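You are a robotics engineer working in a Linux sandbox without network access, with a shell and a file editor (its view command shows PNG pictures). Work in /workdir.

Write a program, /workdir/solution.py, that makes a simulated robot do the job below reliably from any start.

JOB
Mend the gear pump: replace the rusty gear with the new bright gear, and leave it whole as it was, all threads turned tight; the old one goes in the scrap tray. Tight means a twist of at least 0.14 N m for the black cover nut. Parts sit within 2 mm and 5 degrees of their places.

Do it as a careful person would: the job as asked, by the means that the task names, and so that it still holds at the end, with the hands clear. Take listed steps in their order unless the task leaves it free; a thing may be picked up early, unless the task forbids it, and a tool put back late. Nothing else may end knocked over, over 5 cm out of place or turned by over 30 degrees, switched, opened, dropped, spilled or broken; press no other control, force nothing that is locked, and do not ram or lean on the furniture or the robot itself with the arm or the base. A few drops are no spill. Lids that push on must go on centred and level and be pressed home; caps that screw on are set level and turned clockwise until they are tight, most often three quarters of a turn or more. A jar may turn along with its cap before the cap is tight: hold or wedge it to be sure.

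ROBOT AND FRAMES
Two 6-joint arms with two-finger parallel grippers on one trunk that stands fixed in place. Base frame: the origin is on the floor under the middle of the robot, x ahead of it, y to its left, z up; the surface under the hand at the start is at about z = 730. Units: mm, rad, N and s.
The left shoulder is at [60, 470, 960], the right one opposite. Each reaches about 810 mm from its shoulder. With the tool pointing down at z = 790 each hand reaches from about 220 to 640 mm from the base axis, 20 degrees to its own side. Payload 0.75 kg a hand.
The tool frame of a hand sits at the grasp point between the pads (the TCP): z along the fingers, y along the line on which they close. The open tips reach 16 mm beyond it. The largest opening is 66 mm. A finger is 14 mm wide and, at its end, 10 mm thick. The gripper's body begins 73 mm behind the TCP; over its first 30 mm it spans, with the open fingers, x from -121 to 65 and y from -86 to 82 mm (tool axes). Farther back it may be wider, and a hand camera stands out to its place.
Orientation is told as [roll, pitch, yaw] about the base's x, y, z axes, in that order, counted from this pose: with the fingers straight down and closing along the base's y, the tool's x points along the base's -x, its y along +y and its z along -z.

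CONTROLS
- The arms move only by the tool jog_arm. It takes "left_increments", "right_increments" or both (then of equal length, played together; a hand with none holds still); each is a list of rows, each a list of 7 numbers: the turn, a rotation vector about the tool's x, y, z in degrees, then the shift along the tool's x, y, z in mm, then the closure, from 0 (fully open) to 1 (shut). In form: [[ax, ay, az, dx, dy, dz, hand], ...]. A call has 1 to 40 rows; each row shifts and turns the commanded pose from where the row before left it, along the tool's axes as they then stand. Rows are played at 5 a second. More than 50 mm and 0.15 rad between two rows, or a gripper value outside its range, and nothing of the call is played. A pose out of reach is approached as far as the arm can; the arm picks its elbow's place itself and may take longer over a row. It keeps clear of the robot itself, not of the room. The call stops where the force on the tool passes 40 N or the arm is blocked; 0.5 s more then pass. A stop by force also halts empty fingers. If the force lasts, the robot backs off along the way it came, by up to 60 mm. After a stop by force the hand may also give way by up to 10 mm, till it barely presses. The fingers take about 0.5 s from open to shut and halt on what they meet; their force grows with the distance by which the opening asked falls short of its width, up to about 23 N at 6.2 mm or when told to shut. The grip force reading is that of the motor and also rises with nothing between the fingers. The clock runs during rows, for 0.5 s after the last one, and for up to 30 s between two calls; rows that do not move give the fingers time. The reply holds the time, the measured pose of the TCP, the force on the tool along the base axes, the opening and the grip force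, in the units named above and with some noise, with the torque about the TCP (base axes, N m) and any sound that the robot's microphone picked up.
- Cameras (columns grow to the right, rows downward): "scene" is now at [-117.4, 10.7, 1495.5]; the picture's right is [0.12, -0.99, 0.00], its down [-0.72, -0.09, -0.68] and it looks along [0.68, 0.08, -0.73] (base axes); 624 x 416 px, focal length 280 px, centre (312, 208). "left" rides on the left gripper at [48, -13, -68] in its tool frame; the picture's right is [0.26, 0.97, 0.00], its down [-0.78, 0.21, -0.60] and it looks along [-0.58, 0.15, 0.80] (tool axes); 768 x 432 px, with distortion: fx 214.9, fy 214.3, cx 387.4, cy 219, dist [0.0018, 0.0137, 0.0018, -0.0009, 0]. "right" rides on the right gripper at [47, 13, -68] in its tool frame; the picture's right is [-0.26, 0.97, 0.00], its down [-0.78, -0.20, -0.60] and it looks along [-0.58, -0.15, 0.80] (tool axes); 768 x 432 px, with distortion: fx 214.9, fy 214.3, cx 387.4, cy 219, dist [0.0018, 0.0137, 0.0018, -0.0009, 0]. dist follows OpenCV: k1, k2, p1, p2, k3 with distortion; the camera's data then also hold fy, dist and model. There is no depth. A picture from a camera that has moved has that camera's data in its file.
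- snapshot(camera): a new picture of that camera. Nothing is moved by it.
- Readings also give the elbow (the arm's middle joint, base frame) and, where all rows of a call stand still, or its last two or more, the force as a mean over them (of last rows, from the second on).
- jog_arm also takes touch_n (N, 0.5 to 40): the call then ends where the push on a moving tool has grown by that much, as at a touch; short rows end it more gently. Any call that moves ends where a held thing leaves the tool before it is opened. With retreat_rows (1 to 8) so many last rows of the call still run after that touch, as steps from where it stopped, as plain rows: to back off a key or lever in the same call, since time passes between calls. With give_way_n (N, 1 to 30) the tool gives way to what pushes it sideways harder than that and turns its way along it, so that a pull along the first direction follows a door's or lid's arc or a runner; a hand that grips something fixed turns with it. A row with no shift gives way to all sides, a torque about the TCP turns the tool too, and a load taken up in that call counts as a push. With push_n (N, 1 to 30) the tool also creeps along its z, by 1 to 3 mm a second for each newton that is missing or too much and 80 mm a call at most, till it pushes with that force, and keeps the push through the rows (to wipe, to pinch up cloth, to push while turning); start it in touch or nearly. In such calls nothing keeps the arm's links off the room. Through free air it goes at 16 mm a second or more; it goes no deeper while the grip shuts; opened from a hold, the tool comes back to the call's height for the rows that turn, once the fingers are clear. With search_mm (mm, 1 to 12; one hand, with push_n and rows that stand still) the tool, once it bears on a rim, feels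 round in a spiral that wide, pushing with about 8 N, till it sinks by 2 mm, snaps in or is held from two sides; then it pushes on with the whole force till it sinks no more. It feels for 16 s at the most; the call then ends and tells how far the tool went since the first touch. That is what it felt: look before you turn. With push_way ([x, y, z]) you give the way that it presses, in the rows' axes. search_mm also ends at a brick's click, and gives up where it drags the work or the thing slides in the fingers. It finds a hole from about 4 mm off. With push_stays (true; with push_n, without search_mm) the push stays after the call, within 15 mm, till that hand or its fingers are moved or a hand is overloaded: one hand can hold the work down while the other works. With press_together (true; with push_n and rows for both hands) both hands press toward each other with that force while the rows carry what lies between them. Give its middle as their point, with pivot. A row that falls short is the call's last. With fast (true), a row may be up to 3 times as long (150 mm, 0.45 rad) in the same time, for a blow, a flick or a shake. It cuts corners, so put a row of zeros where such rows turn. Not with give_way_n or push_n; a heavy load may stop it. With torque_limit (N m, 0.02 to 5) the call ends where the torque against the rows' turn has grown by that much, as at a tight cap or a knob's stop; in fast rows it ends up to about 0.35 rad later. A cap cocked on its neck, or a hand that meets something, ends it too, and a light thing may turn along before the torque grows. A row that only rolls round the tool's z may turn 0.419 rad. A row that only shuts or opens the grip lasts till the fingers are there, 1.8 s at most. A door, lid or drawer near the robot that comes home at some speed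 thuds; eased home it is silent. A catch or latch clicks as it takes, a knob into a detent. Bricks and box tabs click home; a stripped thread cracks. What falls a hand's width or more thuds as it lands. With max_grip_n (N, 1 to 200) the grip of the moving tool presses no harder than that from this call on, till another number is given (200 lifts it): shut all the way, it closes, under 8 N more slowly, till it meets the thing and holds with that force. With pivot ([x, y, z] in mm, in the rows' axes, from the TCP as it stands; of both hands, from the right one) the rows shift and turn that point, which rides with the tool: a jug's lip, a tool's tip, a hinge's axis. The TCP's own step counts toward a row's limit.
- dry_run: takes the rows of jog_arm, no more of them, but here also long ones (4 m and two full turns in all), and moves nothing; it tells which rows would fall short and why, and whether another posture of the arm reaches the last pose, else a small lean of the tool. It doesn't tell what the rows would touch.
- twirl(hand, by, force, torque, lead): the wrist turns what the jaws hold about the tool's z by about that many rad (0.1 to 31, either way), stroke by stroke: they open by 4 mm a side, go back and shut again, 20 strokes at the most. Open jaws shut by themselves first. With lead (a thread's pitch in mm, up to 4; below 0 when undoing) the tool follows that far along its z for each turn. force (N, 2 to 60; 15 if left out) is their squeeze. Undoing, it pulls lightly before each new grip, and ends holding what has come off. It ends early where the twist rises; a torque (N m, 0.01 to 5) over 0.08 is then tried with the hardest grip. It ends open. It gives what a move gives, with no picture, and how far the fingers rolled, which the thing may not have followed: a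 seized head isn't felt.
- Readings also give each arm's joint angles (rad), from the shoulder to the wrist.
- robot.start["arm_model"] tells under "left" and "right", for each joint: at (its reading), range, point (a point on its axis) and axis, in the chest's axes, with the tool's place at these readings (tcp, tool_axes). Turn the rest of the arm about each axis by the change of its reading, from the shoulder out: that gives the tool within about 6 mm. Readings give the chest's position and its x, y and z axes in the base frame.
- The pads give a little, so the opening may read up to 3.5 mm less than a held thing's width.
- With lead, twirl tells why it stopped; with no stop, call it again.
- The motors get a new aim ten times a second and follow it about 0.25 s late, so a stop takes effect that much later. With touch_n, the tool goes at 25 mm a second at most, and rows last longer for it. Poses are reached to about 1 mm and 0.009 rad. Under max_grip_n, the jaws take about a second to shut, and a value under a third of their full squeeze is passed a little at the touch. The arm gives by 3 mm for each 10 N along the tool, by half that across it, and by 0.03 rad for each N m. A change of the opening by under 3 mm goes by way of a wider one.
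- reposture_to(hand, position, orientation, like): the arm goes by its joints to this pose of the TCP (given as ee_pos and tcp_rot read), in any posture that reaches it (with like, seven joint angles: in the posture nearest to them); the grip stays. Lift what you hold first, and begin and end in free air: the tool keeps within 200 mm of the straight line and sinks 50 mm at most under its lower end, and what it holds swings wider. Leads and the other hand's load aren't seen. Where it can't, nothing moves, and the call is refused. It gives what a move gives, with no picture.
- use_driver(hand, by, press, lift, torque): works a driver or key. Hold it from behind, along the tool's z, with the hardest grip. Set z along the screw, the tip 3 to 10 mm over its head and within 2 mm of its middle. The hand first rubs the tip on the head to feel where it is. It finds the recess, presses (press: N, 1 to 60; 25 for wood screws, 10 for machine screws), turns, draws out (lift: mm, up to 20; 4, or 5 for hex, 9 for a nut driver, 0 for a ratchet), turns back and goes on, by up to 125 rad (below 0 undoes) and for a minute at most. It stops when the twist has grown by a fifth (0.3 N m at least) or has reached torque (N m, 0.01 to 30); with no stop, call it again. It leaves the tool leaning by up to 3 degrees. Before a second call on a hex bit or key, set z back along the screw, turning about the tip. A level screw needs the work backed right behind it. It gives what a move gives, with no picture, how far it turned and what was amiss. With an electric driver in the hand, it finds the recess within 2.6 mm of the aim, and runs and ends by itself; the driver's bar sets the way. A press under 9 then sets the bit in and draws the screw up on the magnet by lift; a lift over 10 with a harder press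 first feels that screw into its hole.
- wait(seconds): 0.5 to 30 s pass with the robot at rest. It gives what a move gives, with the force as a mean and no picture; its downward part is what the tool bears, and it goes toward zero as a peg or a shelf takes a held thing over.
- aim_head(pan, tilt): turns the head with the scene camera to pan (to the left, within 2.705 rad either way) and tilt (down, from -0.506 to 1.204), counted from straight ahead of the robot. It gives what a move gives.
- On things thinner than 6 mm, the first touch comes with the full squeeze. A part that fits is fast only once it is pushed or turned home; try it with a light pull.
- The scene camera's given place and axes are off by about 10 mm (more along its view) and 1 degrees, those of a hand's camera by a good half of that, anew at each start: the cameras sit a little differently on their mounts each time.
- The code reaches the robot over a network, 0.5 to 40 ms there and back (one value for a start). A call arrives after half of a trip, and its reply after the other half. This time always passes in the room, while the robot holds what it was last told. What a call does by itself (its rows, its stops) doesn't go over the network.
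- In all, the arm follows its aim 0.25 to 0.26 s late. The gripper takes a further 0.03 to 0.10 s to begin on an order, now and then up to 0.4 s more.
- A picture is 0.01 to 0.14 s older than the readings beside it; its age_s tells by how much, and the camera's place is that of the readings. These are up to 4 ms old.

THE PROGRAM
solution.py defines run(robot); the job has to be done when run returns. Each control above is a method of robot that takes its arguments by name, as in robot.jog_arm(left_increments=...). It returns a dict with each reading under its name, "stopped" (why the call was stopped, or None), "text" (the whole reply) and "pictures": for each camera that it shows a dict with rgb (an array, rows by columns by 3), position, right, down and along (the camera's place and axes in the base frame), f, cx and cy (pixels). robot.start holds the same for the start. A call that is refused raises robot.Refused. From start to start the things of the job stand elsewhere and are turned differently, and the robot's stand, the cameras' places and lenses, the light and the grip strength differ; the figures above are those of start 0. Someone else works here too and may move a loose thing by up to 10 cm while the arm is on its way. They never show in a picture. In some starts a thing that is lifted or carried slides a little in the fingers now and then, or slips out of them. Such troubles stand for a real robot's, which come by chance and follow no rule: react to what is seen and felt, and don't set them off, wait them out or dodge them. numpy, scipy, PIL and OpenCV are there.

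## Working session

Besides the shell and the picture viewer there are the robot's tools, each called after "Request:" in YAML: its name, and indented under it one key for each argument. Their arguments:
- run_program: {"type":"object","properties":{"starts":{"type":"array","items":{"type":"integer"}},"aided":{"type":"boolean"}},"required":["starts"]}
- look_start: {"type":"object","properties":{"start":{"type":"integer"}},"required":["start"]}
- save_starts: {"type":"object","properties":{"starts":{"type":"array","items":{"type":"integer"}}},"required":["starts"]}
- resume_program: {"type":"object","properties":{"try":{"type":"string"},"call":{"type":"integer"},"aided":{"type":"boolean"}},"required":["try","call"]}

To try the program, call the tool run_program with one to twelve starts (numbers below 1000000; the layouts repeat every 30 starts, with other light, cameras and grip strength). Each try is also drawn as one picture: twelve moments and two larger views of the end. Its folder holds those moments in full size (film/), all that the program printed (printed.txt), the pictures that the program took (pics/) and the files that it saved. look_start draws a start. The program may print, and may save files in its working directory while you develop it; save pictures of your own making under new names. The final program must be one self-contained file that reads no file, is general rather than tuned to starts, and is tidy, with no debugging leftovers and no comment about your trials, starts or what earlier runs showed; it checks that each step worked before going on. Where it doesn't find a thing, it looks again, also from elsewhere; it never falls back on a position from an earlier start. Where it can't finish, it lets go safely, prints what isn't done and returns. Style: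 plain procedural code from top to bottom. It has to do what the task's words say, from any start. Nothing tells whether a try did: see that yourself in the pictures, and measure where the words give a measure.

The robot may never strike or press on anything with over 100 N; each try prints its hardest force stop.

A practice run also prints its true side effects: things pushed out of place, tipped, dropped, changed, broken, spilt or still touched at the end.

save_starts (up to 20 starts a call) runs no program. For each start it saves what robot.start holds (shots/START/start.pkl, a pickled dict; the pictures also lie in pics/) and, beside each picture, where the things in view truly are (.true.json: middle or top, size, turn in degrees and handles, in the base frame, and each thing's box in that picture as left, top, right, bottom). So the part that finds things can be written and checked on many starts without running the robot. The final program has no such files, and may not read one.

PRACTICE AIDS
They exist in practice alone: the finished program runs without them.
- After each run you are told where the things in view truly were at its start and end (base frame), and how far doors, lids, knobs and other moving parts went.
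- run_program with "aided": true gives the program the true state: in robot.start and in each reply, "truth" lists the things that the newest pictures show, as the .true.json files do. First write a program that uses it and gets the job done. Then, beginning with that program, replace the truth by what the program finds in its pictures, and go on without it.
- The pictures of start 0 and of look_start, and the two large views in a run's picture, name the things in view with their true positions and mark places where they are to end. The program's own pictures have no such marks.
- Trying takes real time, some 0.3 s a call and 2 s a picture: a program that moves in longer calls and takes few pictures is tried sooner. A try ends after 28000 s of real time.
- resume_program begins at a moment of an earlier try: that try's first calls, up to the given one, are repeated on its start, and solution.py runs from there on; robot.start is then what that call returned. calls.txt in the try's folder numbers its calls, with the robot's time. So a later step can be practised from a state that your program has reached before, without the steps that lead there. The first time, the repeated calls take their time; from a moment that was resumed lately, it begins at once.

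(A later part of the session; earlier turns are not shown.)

```bash
cd /workdir; cat src/a_base.py
```

```text
"""Swap the rusty gear of the gear pump for the bright one."""
import cv2
import numpy as np
from numpy.linalg import inv, norm
from scipy.ndimage import gaussian_filter1d
from scipy.spatial.transform import Rotation as Rot

JOINTS = [0, 1, 3, 4, 5, 6]
OPENING = 66.0
SHAKE = np.array([0.4, 2.5, 2.0, 0.2, 0.3, 0.2])    # what it costs to turn each joint back
DOWN = np.diag([-1.0, 1.0, -1.0])

LINK = {}
WORLD = {}
HAND = {'left': {}, 'right': {}}


class Trouble(Exception):
    pass


# ---------------------------------------------------------------- geometry

def frame(place=(0, 0, 0), axes=np.eye(3)):
    m = np.eye(4)
    m[:3, :3], m[:3, 3] = axes, place
    return m


def turn(vector):
    return cv2.Rodrigues(np.asarray(vector, float))[0]


def flat(x, y, z=0.0, yaw=0.0):
    return frame((x, y, z), turn((0, 0, yaw)))


def nudge(six):
    return frame(six[:3], turn(six[3:]))


def six_of(m):
    return np.r_[m[:3, 3], Rot.from_matrix(m[:3, :3]).as_rotvec()]


def put(m, points):
    return np.asarray(points, float) @ m[:3, :3].T + m[:3, 3]


def yaw_of(m):
    return np.arctan2(-m[0, 1], m[1, 1])


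def tilt_of(m):
    return np.arccos(min(abs(m[2, 2]), 1))


def wrap(angle, period=2 * np.pi):
    return (angle + period / 2) % period - period / 2


def gap(goal, now):
    """Shift and turn, in base axes, that take one pose to another."""
    return np.r_[goal[:3, 3] - now[:3, 3], Rot.from_matrix(goal[:3, :3] @ now[:3, :3].T).as_rotvec()]


def apart(a, b):
    return norm(gap(a, b) * (1, 1, 1, 50, 50, 50))


def shifted(m, by):
    return frame(by) @ m


def robust_fit(misses, guess, spread, rounds=5):
    """Parameters near zero, within about their spread, that make the misses small; far ones count less."""
    x = np.array(guess, float)
    for _ in range(rounds):
        miss = misses(x)
        slopes = np.array([misses(x + d) - miss for d in np.diag(spread * 1e-4)]).T * 1e4
        weight = 1 / (1 + miss ** 2 / 4)
        x -= spread * np.linalg.solve(slopes.T @ (slopes * weight[:, None]) + np.eye(len(x)),
                                      slopes.T @ (weight * miss) + x / spread)
    return x


def raised(m, by):
    return shifted(m, (0, 0, by))


def at_height(m, z):
    return raised(m, z - m[2, 3])


def hand_pose(place, yaw):
    return frame(place, turn((0, 0, yaw)) @ DOWN)


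# ---------------------------------------------------------------- arms

def call(name, **args):
    reply = getattr(LINK['robot'], name)(**args)
    note(reply)
    return reply


def note(reply):
    for h, hand in HAND.items():
        if h + '_joint angles' in reply:
            hand['q'] = np.array(reply[h + '_joint angles'])[JOINTS]
            hand['width'] = reply[h + '_grip_width']
            hand['squeeze'] = reply[h + '_grasp_force']
            hand['force'] = np.array(reply[h + '_ft_force'])
            hand['torque'] = np.array(reply[h + '_wrist_torque'])


def set_up(robot):
    LINK['robot'] = robot
    WORLD.clear()
    start = robot.start
    chest = frame(start['chest position'], np.array(start['chest axes']).T)
    note(start)
    for h, hand in HAND.items():
        model = start['arm_model'][h]
        axes = np.array(model['axis'])[JOINTS] @ chest[:3, :3].T
        hand.update(at=np.array(model['at'])[JOINTS], range=np.array(model['range'])[JOINTS],
                    points=put(chest, np.array(model['point'])[JOINTS]), axes=axes / norm(axes, axis=1)[:, None],
                    rest=chest @ frame(model['tcp'], Rot.from_matrix(np.array(model['tool_axes']).T).as_matrix()),
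                    offsets=np.zeros(6), fix=np.eye(4), way=np.zeros(6), stuck=0, closure=0.0, views=[], load=None)
        hand['aim'] = hand['q'].copy()


def forward(h, q, slopes=False):
    hand, m, axes, points = HAND[h], np.eye(4), [], []
    for axis, point, angle in zip(hand['axes'], hand['points'], q - hand['at']):
        axes.append(m[:3, :3] @ axis)
        points.append(put(m, point))
        r = turn(axis * angle)
        m = m @ frame(point - r @ point, r)
    m = m @ hand['rest']
    if slopes:
        return m, np.vstack([np.cross(axes, m[:3, 3] - np.array(points)).T, np.array(axes).T])
    return m


def tool(h):
    """Where the hand truly is."""
    hand = HAND[h]
    return hand['fix'] @ forward(h, hand['q'] + hand['offsets'])


def joints_for(h, pose, near):
    """Joint readings at which the hand is truly at this pose, or None. The wrist's roll may be past its stop."""
    hand = HAND[h]
    goal, q = inv(hand['fix']) @ pose, near + hand['offsets']
    for _ in range(40):
        now, slopes = forward(h, q, True)
        step = np.linalg.lstsq(slopes, gap(goal, now), rcond=None)[0]
        q = q + step * min(1.0, 0.25 / (abs(step).max() + 1e-12))
        if abs(step).max() < 1e-5:
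            q = q - hand['offsets']
            inside = (q > hand['range'][:, 0] + 0.03) & (q < hand['range'][:, 1] - 0.03)
            return q if inside[:5].all() else None
    return None


def outward(h, place):
    way = np.r_[place[:2] - HAND[h]['points'][0, :2], 0]
    return way / norm(way)


def reaches(h, pose, spare=8.0):
    return joints_for(h, shifted(pose, outward(h, pose[:3, 3]) * spare), HAND[h]['at']) is not None


def leaned(h, pose, angle, pivot=0.0):
    """The pose with the fingers tipped away from the shoulder, about a point so far ahead of them."""
    point = put(pose, (0, 0, pivot))
    spin = turn(np.cross(outward(h, point), (0, 0, 1)) * angle)
    return frame(point - spin @ point, spin) @ pose


def within_reach(h, pose, pivot=0.0, most=0.75):
    """The pose, leaned no more than the arm needs to get there, or None."""
    for angle in np.arange(0, most, 0.025):
        if reaches(h, leaned(h, pose, angle, pivot)):
            return leaned(h, pose, angle, pivot)
    return None


def dead_band(h, q):
    """Middle and half width of the range by which a motor's aim can differ from its joint at rest."""
    out = norm(forward(h, q)[:2, 3] - HAND[h]['points'][0, :2])
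    return np.array([0, -3.2e-5 * out, 0.002, 0, -0.003, 0]), np.array([0.003, 0.004 + 3.5e-5 * out, 0.008, 0.0015, 0.003, 0.003])


def rows_through(h, aims):
    hand = HAND[h]
    rows, marks, before = [], [], hand['aim']
    for aim in aims:
        whole = six_of(inv(forward(h, before)) @ forward(h, aim))
        parts = int(max(norm(whole[:3]) / 44, norm(whole[3:]) / 0.135, abs(aim - before).max() / 0.5)) + 1
        for mark in np.linspace(before, aim, parts + 1)[1:]:
            step = six_of(inv(forward(h, marks[-1] if marks else before)) @ forward(h, mark))
            rows.append([float(v) for v in (*np.degrees(step[3:]), *step[:3], hand['closure'])])
            marks.append(mark)
        before = aim
    return rows, marks


def send(h, rows, aim, **options):
    hand = HAND[h]
    stopped = call('jog_arm', **{h + '_increments': rows}, **options)['stopped']
    if stopped:
        hand['aim'], hand['way'] = hand['q'].copy(), np.zeros(6)
    else:
        hand['aim'] = aim
    return stopped


def play(h, aims, width=None, rest=1, **options):
    """Send the motors through these joint aims. Gives the reason if the move was stopped."""
    hand = HAND[h]
    if width is not None:
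        hand['closure'] = float(np.clip(1 - width / OPENING, 0, 1))
    rows, marks = rows_through(h, list(aims) + [aims[-1] if len(aims) else hand['aim']] * rest)
    for k in range(0, len(rows), 40):
        stopped = send(h, rows[k:k + 40], marks[k:k + 40][-1], **options)
        if stopped:
            return stopped
    return None


def recall_aim(h, sliding, trust):
    """A joint that slides freely sits at the edge of its dead band, which tells where its aim really is."""
    hand = HAND[h]
    middle, half = dead_band(h, hand['q'])
    hand['aim'] = hand['aim'] + trust * sliding * (hand['q'] + middle + hand['way'] * half - hand['aim'])


def plan(h, poses, step):
    now, path = tool(h), [HAND[h]['q']]
    for pose in poses:
        whole = gap(pose, now)
        parts = int(max(norm(whole[:3]) / step, norm(whole[3:]) / min(0.12, step * 0.006))) + 1
        for k in range(1, parts + 1):
            part = whole * k / parts
            path.append(joints_for(h, frame(now[:3, 3] + part[:3], turn(part[3:]) @ now[:3, :3]), path[-1]))
            if path[-1] is None:
                raise Trouble('the %s hand cannot reach %s' % (h, pose[:3, 3].round()))
        unwind = np.clip(wrap(path[-1][5]), -3.0, 3.0) - path[-1][5] if abs(path[-1][5]) > 3.15 else 0.0
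        for k in range(parts):
            path[k - parts] = path[k - parts] + np.r_[np.zeros(5), unwind * (k + 1) / parts]
            path[k - parts][5] = np.clip(path[k - parts][5], -3.0, 3.0)
        now = pose
    return path[1:]


def glide(h, *poses, step=30.0, free=True, **options):
    """Move in straight lines through true poses, leading each joint by its dead band."""
    hand = HAND[h]
    q, aim, way, run, aims = hand['q'], hand['aim'], hand['way'], np.zeros(6), []
    for goal in plan(h, poses, step):
        middle, half = dead_band(h, goal)
        moves = abs(goal - q) > 0.0012
        sign = np.where(moves, np.sign(goal - q), way)
        run = np.where(sign == way, run, 0) + abs(goal - q) * moves
        way, q = sign, np.where(moves, goal, q)
        aim = np.where(moves, goal + middle + way * half, aim)
        aims.append(aim)
    hand['way'], hand['stuck'] = way, 0
    stopped = play(h, aims, rest=2, **options)
    if free and not stopped:
        recall_aim(h, run > 0.03, 0.7)
    return stopped


def trim(h, error, allowed):
    """One small step against an error. Turning a joint back shakes the whole hand, so it is done only where it pays."""
    hand = HAND[h]
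    slopes = forward(h, hand['q'] + hand['offsets'], True)[1] / allowed[:, None]
    best = None
    for used in (np.arange(1, 64)[:, None] >> np.arange(6)) % 2 == 1:
        step = np.zeros(6)
        step[used] = np.linalg.lstsq(slopes[:, used], error / allowed, rcond=None)[0]
        cost = norm(slopes @ step - error / allowed) ** 2 + (used * (0.05 + SHAKE * (step * hand['way'] <= 0))).sum()
        if best is None or cost < best[0]:
            best = cost, used, step
    _, used, step = best
    way = np.where(used, np.sign(step), hand['way'])
    extra = np.where(way == hand['way'], 0.2 * hand['stuck'], 0.75 * abs(way - hand['way'])) * way * dead_band(h, hand['q'])[1]
    before, hand['way'] = hand['q'], way
    stopped = play(h, [hand['aim'] + used * (0.85 * step + extra)])
    hand['stuck'] = used & (hand['q'] == before) & (abs(step) > 0.001)
    if not stopped:
        recall_aim(h, (hand['q'] - before) * way > 0.003, 0.3)
    return stopped


def settle(h, pose, across=0.5, along=3.0, tilt=0.015, tries=10):
    allowed = np.array([across, across, along, tilt, tilt, tilt])
    for _ in range(tries):
        error = gap(pose, tool(h))
        if abs(error / allowed).max() < 1:
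            return True
        if trim(h, error, allowed):
            return False
    return abs(gap(pose, tool(h)) / allowed).max() < 1


def sink(h, pose, step=3.0, press=5.0, across=0.5, tilt=0.008, slant=np.zeros(2)):
    """Go down to a pose step by step, straight or at a slant. Tells whether something was met on the way."""
    hand, allowed = HAND[h], np.array([across, across, 1.0, tilt, tilt, tilt])
    free, stalls = hand['force'][2], 0
    for _ in range(int((tool(h)[2, 3] - pose[2, 3]) / step) + 14):
        before, error = tool(h)[2, 3], gap(pose, tool(h))
        if error[2] > -0.8:
            return False
        error[:3] += np.r_[slant, 1] * max(-error[2] - step, 0)
        if trim(h, error, allowed):
            return True
        stalls = stalls + 1 if before - tool(h)[2, 3] < 0.3 * -error[2] else 0
        if hand['force'][2] > free + press and before - tool(h)[2, 3] < 0.8 * -error[2] or stalls > 5:
            return True
        if hand['force'][2] < free + 3 and not stalls:
            free = (free + hand['force'][2]) / 2
    return True


def slacken(h, pose=None, width=None, push=0.0):
    """Leave the joints slack where they are, or draw them gently towards a pose; push is in mm, downward."""
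    hand = HAND[h]
    middle, half = dead_band(h, hand['q'])
    goal = None if pose is None else joints_for(h, pose, hand['q'])
    goal = hand['q'] if goal is None else np.r_[goal[:5], hand['q'][5]]
    draw = np.clip((goal - hand['q']) * (0.5, 3, 0.7, 0.3, 0.3, 0), -0.7 * half, 0.7 * half)
    draw[1] -= push / forward(h, hand['q'], True)[1][2, 1]
    hand['way'], hand['stuck'] = np.zeros(6), 0
    play(h, [hand['aim']] * 2 * (width is not None) + [goal + middle + draw], width=width, rest=0)


def jaws(h, width, rest=3, **options):
    play(h, [], width=width, rest=rest, **options)
    return HAND[h]['width']


def wrist_sense(h):
    return -np.sign(HAND[h]['axes'][5] @ HAND[h]['rest'][:3, 2])


def roll(h, angle, pace=0.4, **options):
    """Turn the wrist alone, counter-clockwise as seen from above."""
    hand, count = HAND[h], int(abs(angle) / pace) + 1
    rows = [[0, 0, float(-np.degrees(angle) / count), 0, 0, 0, hand['closure']]] * count
    hand['way'] = np.r_[hand['way'][:5], np.sign(angle) * wrist_sense(h)]
    return send(h, rows, hand['aim'] + np.eye(6)[5] * angle * wrist_sense(h), **options)
```

```bash
cd /workdir; cat src/b_see.py
```

```text
# ---------------------------------------------------------------- pictures

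def snap(camera):
    picture = call('snapshot', camera=camera)['pictures'][camera]
    return dict(picture, image=np.asarray(picture['rgb'], np.float32))


def project(picture, points):
    depth = np.maximum(points[..., 2], 1e-3)
    x, y = points[..., 0] / depth, points[..., 1] / depth
    k1, k2, p1, p2, k3 = picture.get('dist', np.zeros(5))
    r2 = np.minimum(x * x + y * y, 9)
    s = 1 + r2 * (k1 + r2 * (k2 + r2 * k3))
    return np.stack([picture['f'] * (x * s + 2 * p1 * x * y + p2 * (r2 + 2 * x * x)) + picture['cx'],
                     picture.get('fy', picture['f']) * (y * s + p1 * (r2 + 2 * y * y) + 2 * p2 * x * y) + picture['cy']], -1)


def sample(image, pixels):
    spots = pixels.reshape(-1, 2).astype(np.float32)
    count = len(spots)
    spots = np.vstack([spots, np.zeros((1000 - count % 1000, 2), np.float32)]).reshape(-1, 1000, 2)
    values = cv2.remap(image, spots[..., 0], spots[..., 1], cv2.INTER_LINEAR, borderMode=cv2.BORDER_REPLICATE)
    return values.reshape((-1,) + image.shape[2:])[:count].reshape(pixels.shape[:-1] + image.shape[2:])


def clear_of(mask, pixels, border=5):
    ok = ((pixels > border) & (pixels < np.array(mask.shape[::-1]) - border - 1)).all(-1)
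    index = pixels.round().astype(int) * ok[..., None]
    return ok & (mask[index[..., 1], index[..., 0]] == 0)


def blot(mask, picture, points):
    """Mark the outline of a convex thing, given in the camera's axes."""
    points = points[points[:, 2] > 0.25 * np.hypot(points[:, 0], points[:, 1])]
    if len(points) > 2:
        cv2.fillConvexPoly(mask, cv2.convexHull(project(picture, points).round().astype(np.int32)), 1)


def plan_view(picture, view, centre, half, scale):
    """The picture laid on the level plane through a point: rows run along x, columns along y."""
    ticks = np.arange(-half, half + scale / 2, scale)
    grid = np.stack(np.meshgrid(ticks, ticks, [0.0], indexing='ij'), -1)[:, :, 0] + centre
    points = put(view, grid)
    pixels = project(picture, points)
    seen = (points[..., 2] > 0.3 * norm(points[..., :2], axis=-1)) & clear_of(picture['hidden'], pixels, 2)
    return sample(picture['image'], pixels), seen, grid


def soft(x):
    return 1 / (1 + np.exp(-np.clip(x, -30, 30)))


def yellowness(c):
    return (np.minimum(c[..., 0], 1.3 * c[..., 1]) - c[..., 2]) / (c[..., 0] + 12)


def gold(c):
    return soft((yellowness(c) - 0.5) / 0.04)


def yellow(c):
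    return soft(((c[..., 1] - c[..., 2]) / (c[..., 0] + 12) - 0.46) / 0.03)


def blue(c):
    return soft(((c[..., 2] - c[..., 0]) / (c[..., 2] + 12) - 0.35) / 0.05)


def red(c):
    return soft((c[..., 0] / (c[..., 1:].max(-1) + 8) - 2.1) / 0.1)


def teal(c):
    return soft((c[..., 2] / (c[..., 0] + 4) - 1.25) / 0.05) * (c[..., 2] < 1.55 * c[..., 1])


def brighter(a, b, ratio, spread):
    return soft((a.sum(-1) / (b.sum(-1) + 10) - ratio) / spread)


EDGES = {
    'any': lambda inner, outer: 1.0,
    'gold': lambda inner, outer: gold(inner) * (1 - gold(outer)),
    'blue': lambda inner, outer: blue(inner) * (1 - blue(outer)),
    'red': lambda inner, outer: red(inner) * (1 - red(outer)),
    'dark': lambda inner, outer: brighter(outer, inner, 1.35, 0.08),
    'label': lambda inner, outer: 2 * soft((np.minimum(yellowness(inner), yellowness(outer)) - 0.35) / 0.04),
    'plate': lambda inner, outer: (soft((outer[..., 0] / (inner[..., 0] + 3) - 1.25) / 0.08)
                                   * (1 - gold(outer)) * (1 - blue(inner)) * (1 - blue(outer))),
}


def rounded_box(half_x, half_y, radius, step=3.5):
    """Points round a rectangle with round corners, and their outward normals."""
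    points, normals = [], []
    for k, (corner, side) in enumerate(zip(((1, 1), (-1, 1), (-1, -1), (1, -1)), ((0, 1), (-1, 0), (0, -1), (1, 0)))):
        angles = (k + (np.arange(6 if radius else 0) + 0.5) / 6) * np.pi / 2
        normals.append(np.c_[np.cos(angles), np.sin(angles)])
        points.append(np.multiply(corner, (half_x - radius, half_y - radius)) + radius * normals[-1])
        length = (half_y if k % 2 else half_x) - max(radius, 1.5)
        along = np.linspace(-length, length, int(2 * length / step) + 2)
        points.append(np.multiply(side, (half_x, half_y)) + np.outer(along, (-side[1], side[0])))
        normals.append(np.tile(side, (len(along), 1)))
    return np.vstack(points), np.vstack(normals)


def circle(radius, centre=(0, 0), count=16):
    angles = np.arange(count) * 2 * np.pi / count
    normals = np.c_[np.cos(angles), np.sin(angles)]
    return np.asarray(centre)[:2] + radius * normals, normals


def prism(shape, low, high):
    points = shape[0]
    return np.vstack([np.c_[points, np.full(len(points), z)] for z in (low, high)])


def silhouette(shape, low, high, eye):
    """Outline of an upright prism seen from above: points, tangents and outward directions."""
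    points, normals = shape
    near = ((eye[:2] - points) * normals).sum(1) > 0
    return (np.c_[points, np.where(near, low, high)], np.c_[-normals[:, 1], normals[:, 0], np.zeros(len(points))],
            np.c_[normals, np.where(near, -1, 1) * (high > low)])


def face(shape, z):
    return silhouette(shape, z, z, np.zeros(3))


def moved(shape, by):
    return shape[0] + by, shape[1]


def joined(*shapes):
    return tuple(np.vstack(part) for part in zip(*shapes))


def repeated(points, normals, count):
    """A shape made of one piece, turned round its middle so many times."""
    turns = [turn((0, 0, k * 2 * np.pi / count))[:2, :2].T for k in range(count)]
    normals = np.array(normals) / norm(normals, axis=1)[:, None]
    return joined(*[(np.array(points) @ r, normals @ r) for r in turns])


def edge_pixels(picture, view, points, tangents, outward):
    pixels = project(picture, put(view, points))
    along = project(picture, put(view, points + 0.05 * tangents)) - pixels
    normals = np.c_[along[:, 1], -along[:, 0]] / (norm(along, axis=1)[:, None] + 1e-12)
    out = project(picture, put(view, points + 0.05 * outward)) - pixels
    return pixels, normals * np.where((normals * out).sum(1) < 0, -1, 1)[:, None]


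def edge_field(colours, seen):
    """Each pixel's edge as a complex number of twice its direction; strong edges have the length 1."""
    rows, columns = np.gradient(cv2.GaussianBlur(np.log(colours + 20), (0, 0), 1.1), axis=(0, 1))
    field = ((rows + 1j * columns) ** 2).sum(2)
    return (field * seen / (abs(field) + 0.002)).astype(np.complex64)


def match(picture, view, centre, half, scale, shape, yaws):
    """How well a flat shape's outline fits the picture's edges at each place of a level plane, and at which turn."""
    size = int(norm(shape[0], axis=1).max() / scale) + 2
    colours, seen, grid = plan_view(picture, view, centre, half + size * scale, scale)
    field, scores = edge_field(colours, seen), []
    for yaw in yaws:
        spin = np.exp(1j * yaw)
        spots = shape[0] @ (1, 1j) * spin / scale
        kernel = np.zeros((2 * size + 1, 2 * size + 1), np.complex64)
        np.add.at(kernel, (spots.real.round().astype(int) + size, spots.imag.round().astype(int) + size),
                  (shape[1] @ (1, 1j) * spin) ** 2 / len(spots))
        scores.append(sum(cv2.filter2D(part(field).copy(), -1, part(kernel).copy()) for part in (np.real, np.imag)))
    scores, inside = np.array(scores), (slice(size, -size), slice(size, -size))
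    return scores.max(0)[inside], np.array(yaws)[scores.argmax(0)][inside], grid[inside]


def peaks(score, size, least, most):
    found = (score == cv2.dilate(score, np.ones((size, size), np.uint8))) & (score > least)
    return np.argwhere(found)[np.argsort(-score[found])[:most]]


def patches(mask, grid):
    """Middle, direction, length, breadth and area of each patch of a plan view's mask."""
    for contour in cv2.findContours(mask.astype(np.uint8), cv2.RETR_EXTERNAL, cv2.CHAIN_APPROX_NONE)[0]:
        points = grid[contour[:, 0, 1], contour[:, 0, 0], :2].astype(np.float32)
        middle, size, angle = cv2.minAreaRect(points)
        yaw = wrap(np.radians(angle) + (size[0] > size[1]) * np.pi / 2, np.pi)
        yield middle, yaw, max(size), min(size), cv2.contourArea(cv2.convexHull(points))


def opened(mask, size):
    return cv2.morphologyEx(mask.astype(np.uint8), cv2.MORPH_OPEN, np.ones((size, size), np.uint8))


def find_patch(picture, view, centre, half, colour, length, breadth, slack):
    """Middle and direction of the patch of that colour and size, or None. Its long side lies along y."""
    colours, seen, grid = plan_view(picture, view, centre, half, 2.0)
    found = [(abs(long - length) + abs(short - breadth), *middle, yaw)
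             for middle, yaw, long, short, area in patches(opened((colour(colours) > 0.5) & seen, 3), grid)
             if area > 0.45 * length * breadth]
    if not found or min(found)[0] > slack:
        return None
    _, x, y, yaw = min(found)
    return flat(x, y, centre[2], yaw)


def find_edges(image, pixels, normals, reach, kind):
    steps = np.arange(-reach - 3, reach + 3.01, 0.5)
    across = np.c_[-normals[:, 1], normals[:, 0]]
    lines = pixels[:, None] + steps[None, :, None] * normals[:, None]
    profile = sum(sample(image, lines + k * across[:, None]) for k in (-1, 0, 1)) / 3
    slope = 2 * norm(gaussian_filter1d(profile, 1.4, order=1, axis=1), axis=2)
    middle = slope[:, 6:-6]
    score = ((middle >= slope[:, 5:-7]) & (middle > slope[:, 7:-5])) * np.minimum(middle, 12)
    score = score * EDGES[kind](profile[:, 1:-11], profile[:, 11:-1]) * np.exp(-0.5 * (steps[6:-6] / reach) ** 2)
    best, each = score.argmax(1), np.arange(len(pixels))
    a, b, c = (slope[each, best + k] for k in (5, 6, 7))
    offset = steps[best + 6] + 0.5 * np.clip(0.5 * (a - c) / np.minimum(a - 2 * b + c, -1e-6), -1, 1)
    return pixels + offset[:, None] * normals, score[each, best] > 1.5


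def fit_edges(picture, view, model, spread, reaches):
    """Refine a thing's pose in the camera. Gives the pose, its information matrix and the share of edges met."""
    first, tiny = view, np.array([0.01, 0.01, 0.01, 1e-4, 1e-4, 1e-4])
    for reach in reaches:
        found = []
        for kind, lines, mask in model(view):
            pixels, normals = edge_pixels(picture, view, *lines)
            edges, ok = find_edges(picture['image'], pixels, normals, reach, kind)
            seen = clear_of(mask, pixels) & (put(view, lines[0])[:, 2] > 15)
            found.append((lines[0][seen], edges[seen], normals[seen], (ok & clear_of(picture['hidden'], edges))[seen]))
        points, edges, normals, ok = (np.concatenate(part) for part in zip(*found))
        scale = max(0.4, reach / 5)
        for _ in range(4):
            miss = [((project(picture, put(view @ nudge(d), points)) - edges) * normals).sum(1)
                    for d in (np.zeros(6), *np.diag(tiny))]
            slopes = (np.array(miss[1:]) - miss[0]).T / tiny
            weight = ok / (scale ** 2 + miss[0] ** 2)
            info = slopes.T @ (slopes * weight[:, None])
            pull = slopes.T @ (weight * miss[0]) + six_of(inv(first) @ view) / spread ** 2
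            view = view @ nudge(-np.linalg.solve(info + np.diag(1 / spread ** 2), pull))
    met = ok & (abs(miss[0]) < 0.8)
    picture['met'] = (points, edges, met)
    return view, info, met.sum() / max(len(met), 20)


# ---------------------------------------------------------------- the hands' cameras

def finger_lines(width):
    """The three edges of each finger that the hand's camera sees, in the tool's axes."""
    for side in (-1, 1):
        inner = side * (width / 2 - 0.06)
        yield (8.5, inner + side * 2.08, 15.8), (0.201, side * 0.433, -1), np.arange(2, 34, 1.5), (1, side, 1)
        yield (8.5, inner, 15.8), (-1, 0, 0), np.linspace(2, 7.8, 8), (0, -0.3 * side, 1)
        yield (-1.3, inner, 15.8), (-0.363, side * 0.101, -1), np.arange(3, 44, 2.0), (-1, -side, 0)


def finger_edges(width):
    parts = [(start + np.outer(steps, way), np.tile(way, (len(steps), 1)), np.tile(out, (len(steps), 1)))
             for start, way, steps, out in finger_lines(width)]
    return [np.vstack(part) for part in zip(*parts)]


def hide_fingers(h, picture):
    mask = np.zeros(picture['image'].shape[:2], np.uint8)
    lines, steps = list(finger_lines(HAND[h]['width'])), np.arange(0, 75, 3.0)
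    for side, outer, inner in ((-1, lines[0], lines[2]), (1, lines[3], lines[5])):
        points = np.vstack([start + np.outer(steps, way) for start, way, _, _ in (outer, inner)])
        points = put(inv(HAND[h]['mount']), points)
        pixels = project(picture, points[points[:, 2] > 0.3 * norm(points[:, :2], axis=1)])
        pixels = np.vstack([pixels, pixels[0] + (300 * side, 400), pixels[0] + (500 * side, 60)])
        cv2.fillConvexPoly(mask, cv2.convexHull(pixels.round().astype(np.int32)), 1)
    picture['hidden'] = cv2.dilate(mask, np.ones((7, 7), np.uint8))


def hand_picture(h):
    picture = snap(h)
    hide_fingers(h, picture)
    return picture


def locate_camera(h, shots):
    """Find where the camera sits on the hand from pictures of the fingers at known openings."""
    side = 1 if h == 'left' else -1
    axes = Rot.from_matrix([[0.256 * side, -0.776, -0.577], [0.967, 0.205 * side, 0.153 * side], [0, -0.597, 0.803]])
    usual = frame((46.4, -12.5 * side, -67.6), axes.as_matrix())
    best = np.zeros(3)
    for step, count in ((2.4, 8), (0.8, 3)):
        ticks = np.arange(-count, count + 1) * step
        trials, score = best + np.stack(np.meshgrid(ticks, ticks, ticks), -1).reshape(-1, 3), 0
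        for picture, width in shots:
            grey = cv2.GaussianBlur(np.log(picture['image'].mean(2) + 10), (0, 0), 1.5)
            lines = [part[::2] for part in finger_edges(width)]
            normals = edge_pixels(picture, inv(usual), *lines)[1] * (2 + step)
            pixels = project(picture, (lines[0][None] - (usual[:3, 3] + trials)[:, None]) @ usual[:3, :3])
            score = score + np.clip(sample(grey, pixels + normals) - sample(grey, pixels - normals), -0.3, 0.7).mean(1)
        best = trials[score.argmax()]
    guess = np.r_[best, 0, 0, 0]

    def mount(x):
        return frame(usual[:3, 3] + x[:3], turn(x[3:]) @ usual[:3, :3])

    for reach in (5, 3, 2):
        found = []
        for picture, width in shots:
            lines = finger_edges(width)
            pixels, normals = edge_pixels(picture, inv(mount(guess)), *lines)
            found.append((picture, lines[0], normals, *find_edges(picture['image'], pixels, normals, reach, 'dark')))

        def misses(x):
            return np.concatenate([((project(picture, put(inv(mount(x)), points)) - edges) * normals).sum(1)[ok]
                                   for picture, points, normals, edges, ok in found]) / 0.25

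        guess = robust_fit(misses, guess, np.array([8, 8, 8, 0.005, 0.005, 0.005]))
    HAND[h]['mount'] = HAND[h]['finger mount'] = mount(guess)
    return (abs(misses(guess)) < 3).sum() / sum(len(part[1]) for part in found)


# ---------------------------------------------------------------- the pump and its parts
# The pump's frame lies in the top face of its body, under the middle of the cover, with y towards the single stud.
# A part's frame lies in the middle of its foot.

TABLE = -47.3
HOUSING_TOP = 28.1
COVER_TOP = 43.7
SHAFT_TOP = 35.5
STUD_TOP = 54.0
STUDS = np.array([(0.0, 45.5), (-17.5, -43.5), (17.5, -43.5)])
SHAFTS = np.array([(0.0, -16.5), (0.0, 15.5)])
TOOTH = np.pi / 5

OUTLINE = rounded_box(28.85, 55.5, 13)
PLATE = moved(rounded_box(49.8, 84.9, 0, 4.5), (-0.15, -0.4))
LABEL = moved(rounded_box(10.05, 25.15, 0), (0.1, 1.45))
RIM = rounded_box(45, 55, 12)
HOLES = joined(*[circle(4.5, stud, 12) for stud in STUDS])
POCKET = joined(*[[part[side * circle(1, count=32)[1][:, 1] > -0.7] for part in circle(19.75, shaft, 32)]
                  for side, shaft in zip((-1, 1), SHAFTS)])
HEXAGON = repeated([(y, 6.5) for y in (-2.6, -1.3, 0, 1.3, 2.6)], [(0, 1)] * 5, 6)
TEETH = repeated([(side * x, y) for side in (-1, 1) for x, y in ((2.12, 13.5), (2.0, 15), (1.72, 16.5), (1.15, 18))] + [(0, 19.0)],
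                 [(side, y) for side in (-1, 1) for y in (0.05, 0.17, 0.3, 0.42)] + [(0, 1)], 10)

KINDS = {
    'nut': dict(height=11.0, half=(7.5, 7.5), turns=6, width=12.5, opening=24, grip=(0, 0, 18.0)),
    'gear': dict(height=28.0, half=(19, 19), turns=10, width=37.0, opening=54, grip=(0, 0, 22.0)),
    'housing': dict(height=28.1, half=(29, 55.5), turns=1, width=57.5, opening=66, grip=(0, -3, 22.0)),
    'cover': dict(height=15.6, half=(29, 55.5), turns=1, width=57.5, opening=66, grip=(0, -3, 18.0)),
    'tray': dict(height=28.0, half=(47, 57), turns=2),
    'carton': dict(height=20.0, half=(30, 30), turns=4),
}


def kind_of(name):
    return name.split()[-1]


def middle_of(name, pose):
    return put(pose, (0, 0, KINDS[kind_of(name)]['height'] / 2))


def period(name):
    return 2 * np.pi / KINDS[kind_of(name)]['turns']


def part_model(kind, picture):
    height, mask = KINDS[kind]['height'], picture['hidden']

    def model(view):
        eye = inv(view)[:3, 3]
        if kind == 'nut':
            return [('dark', silhouette(HEXAGON, 0, height, eye), mask)]
        if kind == 'gear':
            return [('any', face(TEETH, height), mask)]
        if kind == 'tray':
            return [('red', face(RIM, height), mask)]
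        if kind == 'housing':
            inner = joined(HOLES, POCKET)
            return [('blue', silhouette(OUTLINE, 0, height, eye), mask), ('blue', face((inner[0], -inner[1]), height), mask)]
        return [('gold', silhouette(OUTLINE, 0, height, eye), mask), ('label', face(LABEL, height), mask),
                ('dark', face(HOLES, height), mask)]
    return model


def gear_guesses(picture, view, centre, half):
    scale = 0.5 if half < 30 else 0.75
    score, yaws, grid = match(picture, view, centre + (0, 0, 28), half, scale, TEETH, np.arange(12) * TOOTH / 12)
    return [(score[i, j], flat(*grid[i, j, :2], centre[2], yaws[i, j])) for i, j in peaks(score, 41, 0.25, 4)]


def nut_guesses(picture, view, centre, half):
    colours, seen, grid = plan_view(picture, view, centre + (0, 0, 5.5), half + 20, 0.75)
    grey = colours.max(2)
    dark = (grey < 0.5 * np.percentile(grey[seen], 70)) & seen if seen.any() else seen
    return [(area, flat(*middle, centre[2], yaw)) for middle, _, long, short, area in patches(opened(dark, 3), grid)
            if 11 < short and long < 30 and area > 100 for yaw in np.radians([0, 15, 30, 45])]


def guesses(kind, picture, view, centre, half):
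    """Rough poses, each with its score, at which such a part may stand on the level plane through a point."""
    if kind in ('gear', 'nut'):
        return (gear_guesses if kind == 'gear' else nut_guesses)(picture, view, centre, half)
    top = centre + (0, 0, KINDS[kind]['height'])
    shape, colour = {'cover': (joined(OUTLINE, LABEL), gold), 'housing': (joined(OUTLINE, POCKET), blue), 'tray': (RIM, red)}[kind]
    score, yaws, grid = match(picture, view, top, half, 1.5, shape, np.arange(48) * np.pi / 48)
    colours, seen, _ = plan_view(picture, view, top, half, 1.5)
    score = score * np.minimum(cv2.blur(colour(colours) * seen, (41, 41)), 0.25)
    return [(score[i, j], flat(*grid[i, j, :2], centre[2], yaws[i, j] + flip))
            for i, j in peaks(score, 21, 0.03, 2) for flip in (0, np.pi)]


def is_rusty(picture, view):
    teeth = np.vstack([circle(radius, count=10)[0] for radius in (11, 13, 15)]) @ turn((0, 0, TOOTH / 2))[:2, :2]
    colour = np.median(sample(picture['image'], project(picture, put(view, np.c_[teeth, np.full(30, 28)]))), axis=0)
    return colour[0] > 1.17 * colour[1]


def refined(name, picture, view, rough, spread):
    """Those of some rough poses that the part's edges bear out, each after the share of edges met, the best first."""
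    kind, found = kind_of(name), []
    for guess in rough:
        seen, _, share = fit_edges(picture, view @ guess, part_model(kind, picture), spread,
                                   {'gear': (2, 2, 2), 'nut': (4, 2, 2)}.get(kind, (10, 6, 4, 2, 2)))
        if share > 0.6 and (kind != 'gear' or is_rusty(picture, seen) == (name == 'old gear')):
            found.append((share, inv(view) @ seen))
    return sorted(found, key=lambda item: -item[0])


def see_part(name, picture, view, centre, half):
    """Poses at which a part stands upright on the level plane through a point."""
    kind = kind_of(name)
    spread = np.array([4, 4, 0.5, 0.004, 0.004, 0.3] if kind == 'nut' else [4, 4, 1.5, 0.004, 0.004, 0.08])
    rough = [pose for _, pose in guesses(kind, picture, view, centre, half)]
    return [(share, flat(*pose[:3, 3], yaw_of(pose))) for share, pose in refined(name, picture, view, rough, spread)]


def likely_places(kind, picture, view, centre, half):
    """Where a level plane shows a slab's colour, or edges as dense as those of a gear's teeth."""
    colours, seen, grid = plan_view(picture, view, centre, half + 15, 1.0)
    if kind == 'gear':
        signs = abs(edge_field(colours, seen)) * (1 - blue(colours)) * (1 - gold(colours)) * (1 - red(colours))
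    else:
        signs = (gold if kind == 'cover' else blue)(colours) * seen
    score = cv2.GaussianBlur(signs.astype(np.float32), (0, 0), KINDS[kind]['half'][1] * 0.45)
    return [grid[i, j] for i, j in peaks(score, 35, 0.25, 6 if kind == 'gear' else 2)]


def see_tumbled(name, picture, view, centre, half):
    """Poses at which a part lies askew, with its middle near the level plane through a point."""
    kind, rough = kind_of(name), []
    eye, height = inv(view)[:3, 3], KINDS[kind]['height']
    for place in likely_places(kind, picture, view, centre, half):
        for tilt in np.radians([0, 22, 45, 68, 90] if kind == 'gear' else [0, 17, 34]):
            for heading in np.linspace(0, 2 * np.pi, int(20 * np.sin(tilt)) + 1, endpoint=False):
                plane = frame(place, turn(tilt * np.array([np.cos(heading), np.sin(heading), 0]))) @ flat(0, 0, -height / 2)
                if plane[:3, 2] @ (eye - place) > 0.45 * norm(eye - place):
                    rough += [(score, plane @ pose) for score, pose in guesses(kind, picture, view @ plane, np.zeros(3), 30)]
    rough = [pose for _, pose in sorted(rough, key=lambda item: -item[0])[:24]]
    found = refined(name, picture, view, rough, np.array([5, 5, 8, 0.15, 0.15, 0.08]))
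    return [(share, pose) for share, pose in found if share > (0.78 if kind == 'gear' else 0.66)]


def see_lying(picture, view, centre, half):
    """Poses at which a gear may lie on its side on a level plane: blocks of parallel ribs that end on every side."""
    colours, seen, grid = plan_view(picture, view, centre + (0, 0, 19), half + 30, 1.0)
    field = edge_field(colours, seen) * (1 - blue(colours)) * (1 - gold(colours)) * (1 - red(colours))
    rows, columns = np.mgrid[-32:33, -32:33]
    headings, scores = np.arange(36) * np.pi / 36, []
    for heading in headings:
        along, across = rows * np.cos(heading) + columns * np.sin(heading), columns * np.cos(heading) - rows * np.sin(heading)
        boxes = [(abs(along - a) < length) & (abs(across - b) < breadth) for a, b, length, breadth in
                 ((0, 9, 14, 10), (0, -9, 14, 10), (22, 0, 5, 19), (-22, 0, 5, 19), (0, 27, 14, 4), (0, -27, 14, 4))]
        ribs = np.maximum(-(field * np.exp(-2j * heading)).real, 0).astype(np.float32) ** 2
        means = [cv2.filter2D(ribs, -1, (box / box.sum()).astype(np.float32)) for box in boxes]
        scores.append(np.sqrt(np.maximum(means[0] * means[1], 0)) - 0.6 * np.maximum(*means[2:4]) - 0.3 * np.maximum(*means[4:]))
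    scores, found = np.array(scores), []
    for i, j in peaks(scores.max(0), 35, 0.2, 4):
        pose = flat(*grid[i, j], headings[scores[:, i, j].argmax()])
        eye = inv(view @ pose)[:3, 3]
        found.append((scores[:, i, j].max(), pose @ frame((14 + 14 * eye[0] / eye[2], 0, 0), turn((0, -np.pi / 2, 0)))))
    return found


def is_face_down(picture, view):
    """Whether the cover shows the two bores of its underside; None if their places are hidden."""
    bores, plain = (project(picture, put(view, face(shape, 15.6)[0]))
                    for shape in (joined(*[circle(2.5, shaft) for shaft in SHAFTS]), rounded_box(18, 28, 0)))
    if not clear_of(picture['hidden'], bores).all():
        return None
    #D say('bores', np.percentile(sample(picture['image'], bores)[:, 0], 70) / np.median(sample(picture['image'], plain)[:, 0]))
    return np.percentile(sample(picture['image'], bores)[:, 0], 70) < 0.7 * np.median(sample(picture['image'], plain)[:, 0])


def see_load(h, picture):
    """Where the held part now is in the hand, or None. It may have slid towards the finger tips."""
    hand, best = HAND[h], None
    kind = kind_of(hand['load'])
    spread = np.array([0.8, 0.8, 1.2, 0.03, 0.03, 0.03] if kind == 'nut' else [2.5, 2.5, 2.5, 0.05, 0.05, 0.06])
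    for slide in (0, 2, 4, -2, 6, 8, -4, 10, 12, 14, 16, 18, 20, 22, -7, -10, -13, -16):
        guess = inv(hand['mount']) @ shifted(hand['held'], (0, 0, slide))
        seen, _, share = fit_edges(picture, guess, part_model(kind, picture), spread, (4, 3, 2, 2))
        if share > (0.77 if slide and kind == 'nut' else 0.55) and (best is None or share > best[0] + 0.08):
            best = share, hand['mount'] @ seen
        if share > 0.85:
            break
    #D say('load', hand['load'], best and best[0], best and six_of(best[1] @ inv(hand['held']))[3:] * 57.3, best and best[1][:3, 3])


def load_mask(h, picture):
    hand, mask = HAND[h], np.zeros_like(picture['hidden'])
    if hand['load']:
        kind = KINDS[kind_of(hand['load'])]
        shape = rounded_box(kind['half'][0] + 2, kind['half'][1] + 2, min(kind['half'][0], 15))
        blot(mask, picture, put(inv(hand['mount']) @ hand['held'], prism(shape, -6, kind['height'] + 1)))
    return mask


def pump_model(picture):
    on = WORLD['on pump']

    def model(view):
        eye, parts = inv(view)[:3, 3], []
        posts = picture['hidden'].copy()
        for stud in STUDS:
            blot(posts, picture, put(view, prism(circle(8.5 if 'cover' in on else 5, stud), HOUSING_TOP * ('housing' in on) + 15.6 * ('cover' in on), STUD_TOP + 2)))
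        block = posts.copy()
        blot(block, picture, put(view, prism(rounded_box(30.5, 57, 13), TABLE + 8, COVER_TOP if 'housing' in on else 0)))
        parts.append(('plate', silhouette(PLATE, TABLE, TABLE + 8, eye), block))
        if 'housing' in on:
            lines = silhouette(OUTLINE, 0, HOUSING_TOP, eye)
            parts.append(('blue', [part[(lines[0][:, 2] == 0) | ('cover' not in on)] for part in lines], posts))
        if 'cover' in on:
            parts.append(('gold', silhouette(OUTLINE, HOUSING_TOP, COVER_TOP, eye), posts))
            parts.append(('label', face(LABEL, COVER_TOP), posts))
        return parts
    return model


def camera(h):
    return tool(h) @ HAND[h]['mount']


def calibrate():
    """Fit both arms' joint offsets, the cameras' seats and the pump's place to all views of the pump so far."""
    hands = [(h, hand) for h, hand in HAND.items() if hand['views']]

    def misses(x):
        pump, parts = inv(flat(*(WORLD['pump guess'] + x[:4]))), []
        for (h, hand), own in zip(hands, x[4:].reshape(-1, 12)):
            mount = nudge(own[6:]) @ hand['finger mount']
            parts += [whiten @ six_of(pump @ forward(h, q + own[:6]) @ mount @ view) for q, view, whiten in hand['views']]
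        return np.concatenate(parts)

    spread = np.r_[30, 30, 1.5, 0.1, ([0.05] * 6 + [0.5, 0.3, 0.7, 0.004, 0.004, 0.004]) * len(hands)]
    guess = np.concatenate([six_of(WORLD['pump'])[[0, 1, 2, 5]] - WORLD['pump guess']]
                           + [np.r_[hand['offsets'], six_of(hand['mount'] @ inv(hand['finger mount']))] for _, hand in hands])
    x = robust_fit(misses, guess, spread, 12 if len(hands[-1][1]['views']) < 4 else 4)
    WORLD['pump'] = flat(*(WORLD['pump guess'] + x[:4]))
    for (_, hand), own in zip(hands, x[4:].reshape(-1, 12)):
        hand.update(offsets=own[:6], mount=nudge(own[6:]) @ hand['finger mount'], fix=np.eye(4))


def look_at_pump(h, rough=False, learn=False):
    """Take a picture and correct the hand's pose by where the pump is seen."""
    hand, picture = HAND[h], hand_picture(h)
    picture['hidden'] |= load_mask(h, picture)
    view = inv(camera(h)) @ WORLD['pump']
    if rough:
        cover = find_patch(picture, view, np.array([0, 0, COVER_TOP]), 130, gold, 113, 63, 50)
        if cover is None:
            return None
        view = view @ cover @ flat(0, 0, -COVER_TOP)
        for model in (lambda v: pump_model(picture)(v)[1:3], pump_model(picture)):
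            view = fit_edges(picture, view, model, np.array([10, 10, 10, 0.06, 0.06, 0.06]), (15, 10, 6, 4, 3))[0]
    if learn:
        view, info, share = fit_edges(picture, view, pump_model(picture), np.array([3, 3, 3, 0.02, 0.02, 0.02]), (7, 4, 2, 2))
    else:
        view, info, share = fit_edges(picture, view, pump_model(picture), np.array([0.6, 0.6, 0.6, 0.003, 0.003, 0.003]), (3, 2, 2))
    picture['share'] = share
    if share < (0.68 if learn else 0.4):
        return None
    lever = inv(WORLD['pump']) @ tool(h)
    swing = np.eye(6)
    swing[:3, 3:] = np.cross(lever[:3, 3] + (0, 0, 60), np.eye(3)).T
    wobble = swing @ np.diag(np.array([0.3, 0.3, 0.5, 0.002, 0.002, 0.002]) ** 2) @ swing.T
    blur = 4 * inv(info + np.diag(1 / np.array([30, 30, 30, 0.3, 0.3, 0.3]) ** 2))
    if learn:
        hand['views'].append((hand['q'], view, inv(np.linalg.cholesky(blur + wobble))))
        calibrate()
    hand['fix'] = np.eye(4)
    seen = six_of(inv(WORLD['pump']) @ camera(h) @ view)
    hand['fix'] = WORLD['pump'] @ inv(nudge(2 * wobble @ np.linalg.solve(2 * wobble + blur, seen))) @ inv(WORLD['pump'])
    picture['view'], picture['seen'] = inv(camera(h)) @ WORLD['pump'], seen
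    return picture
```

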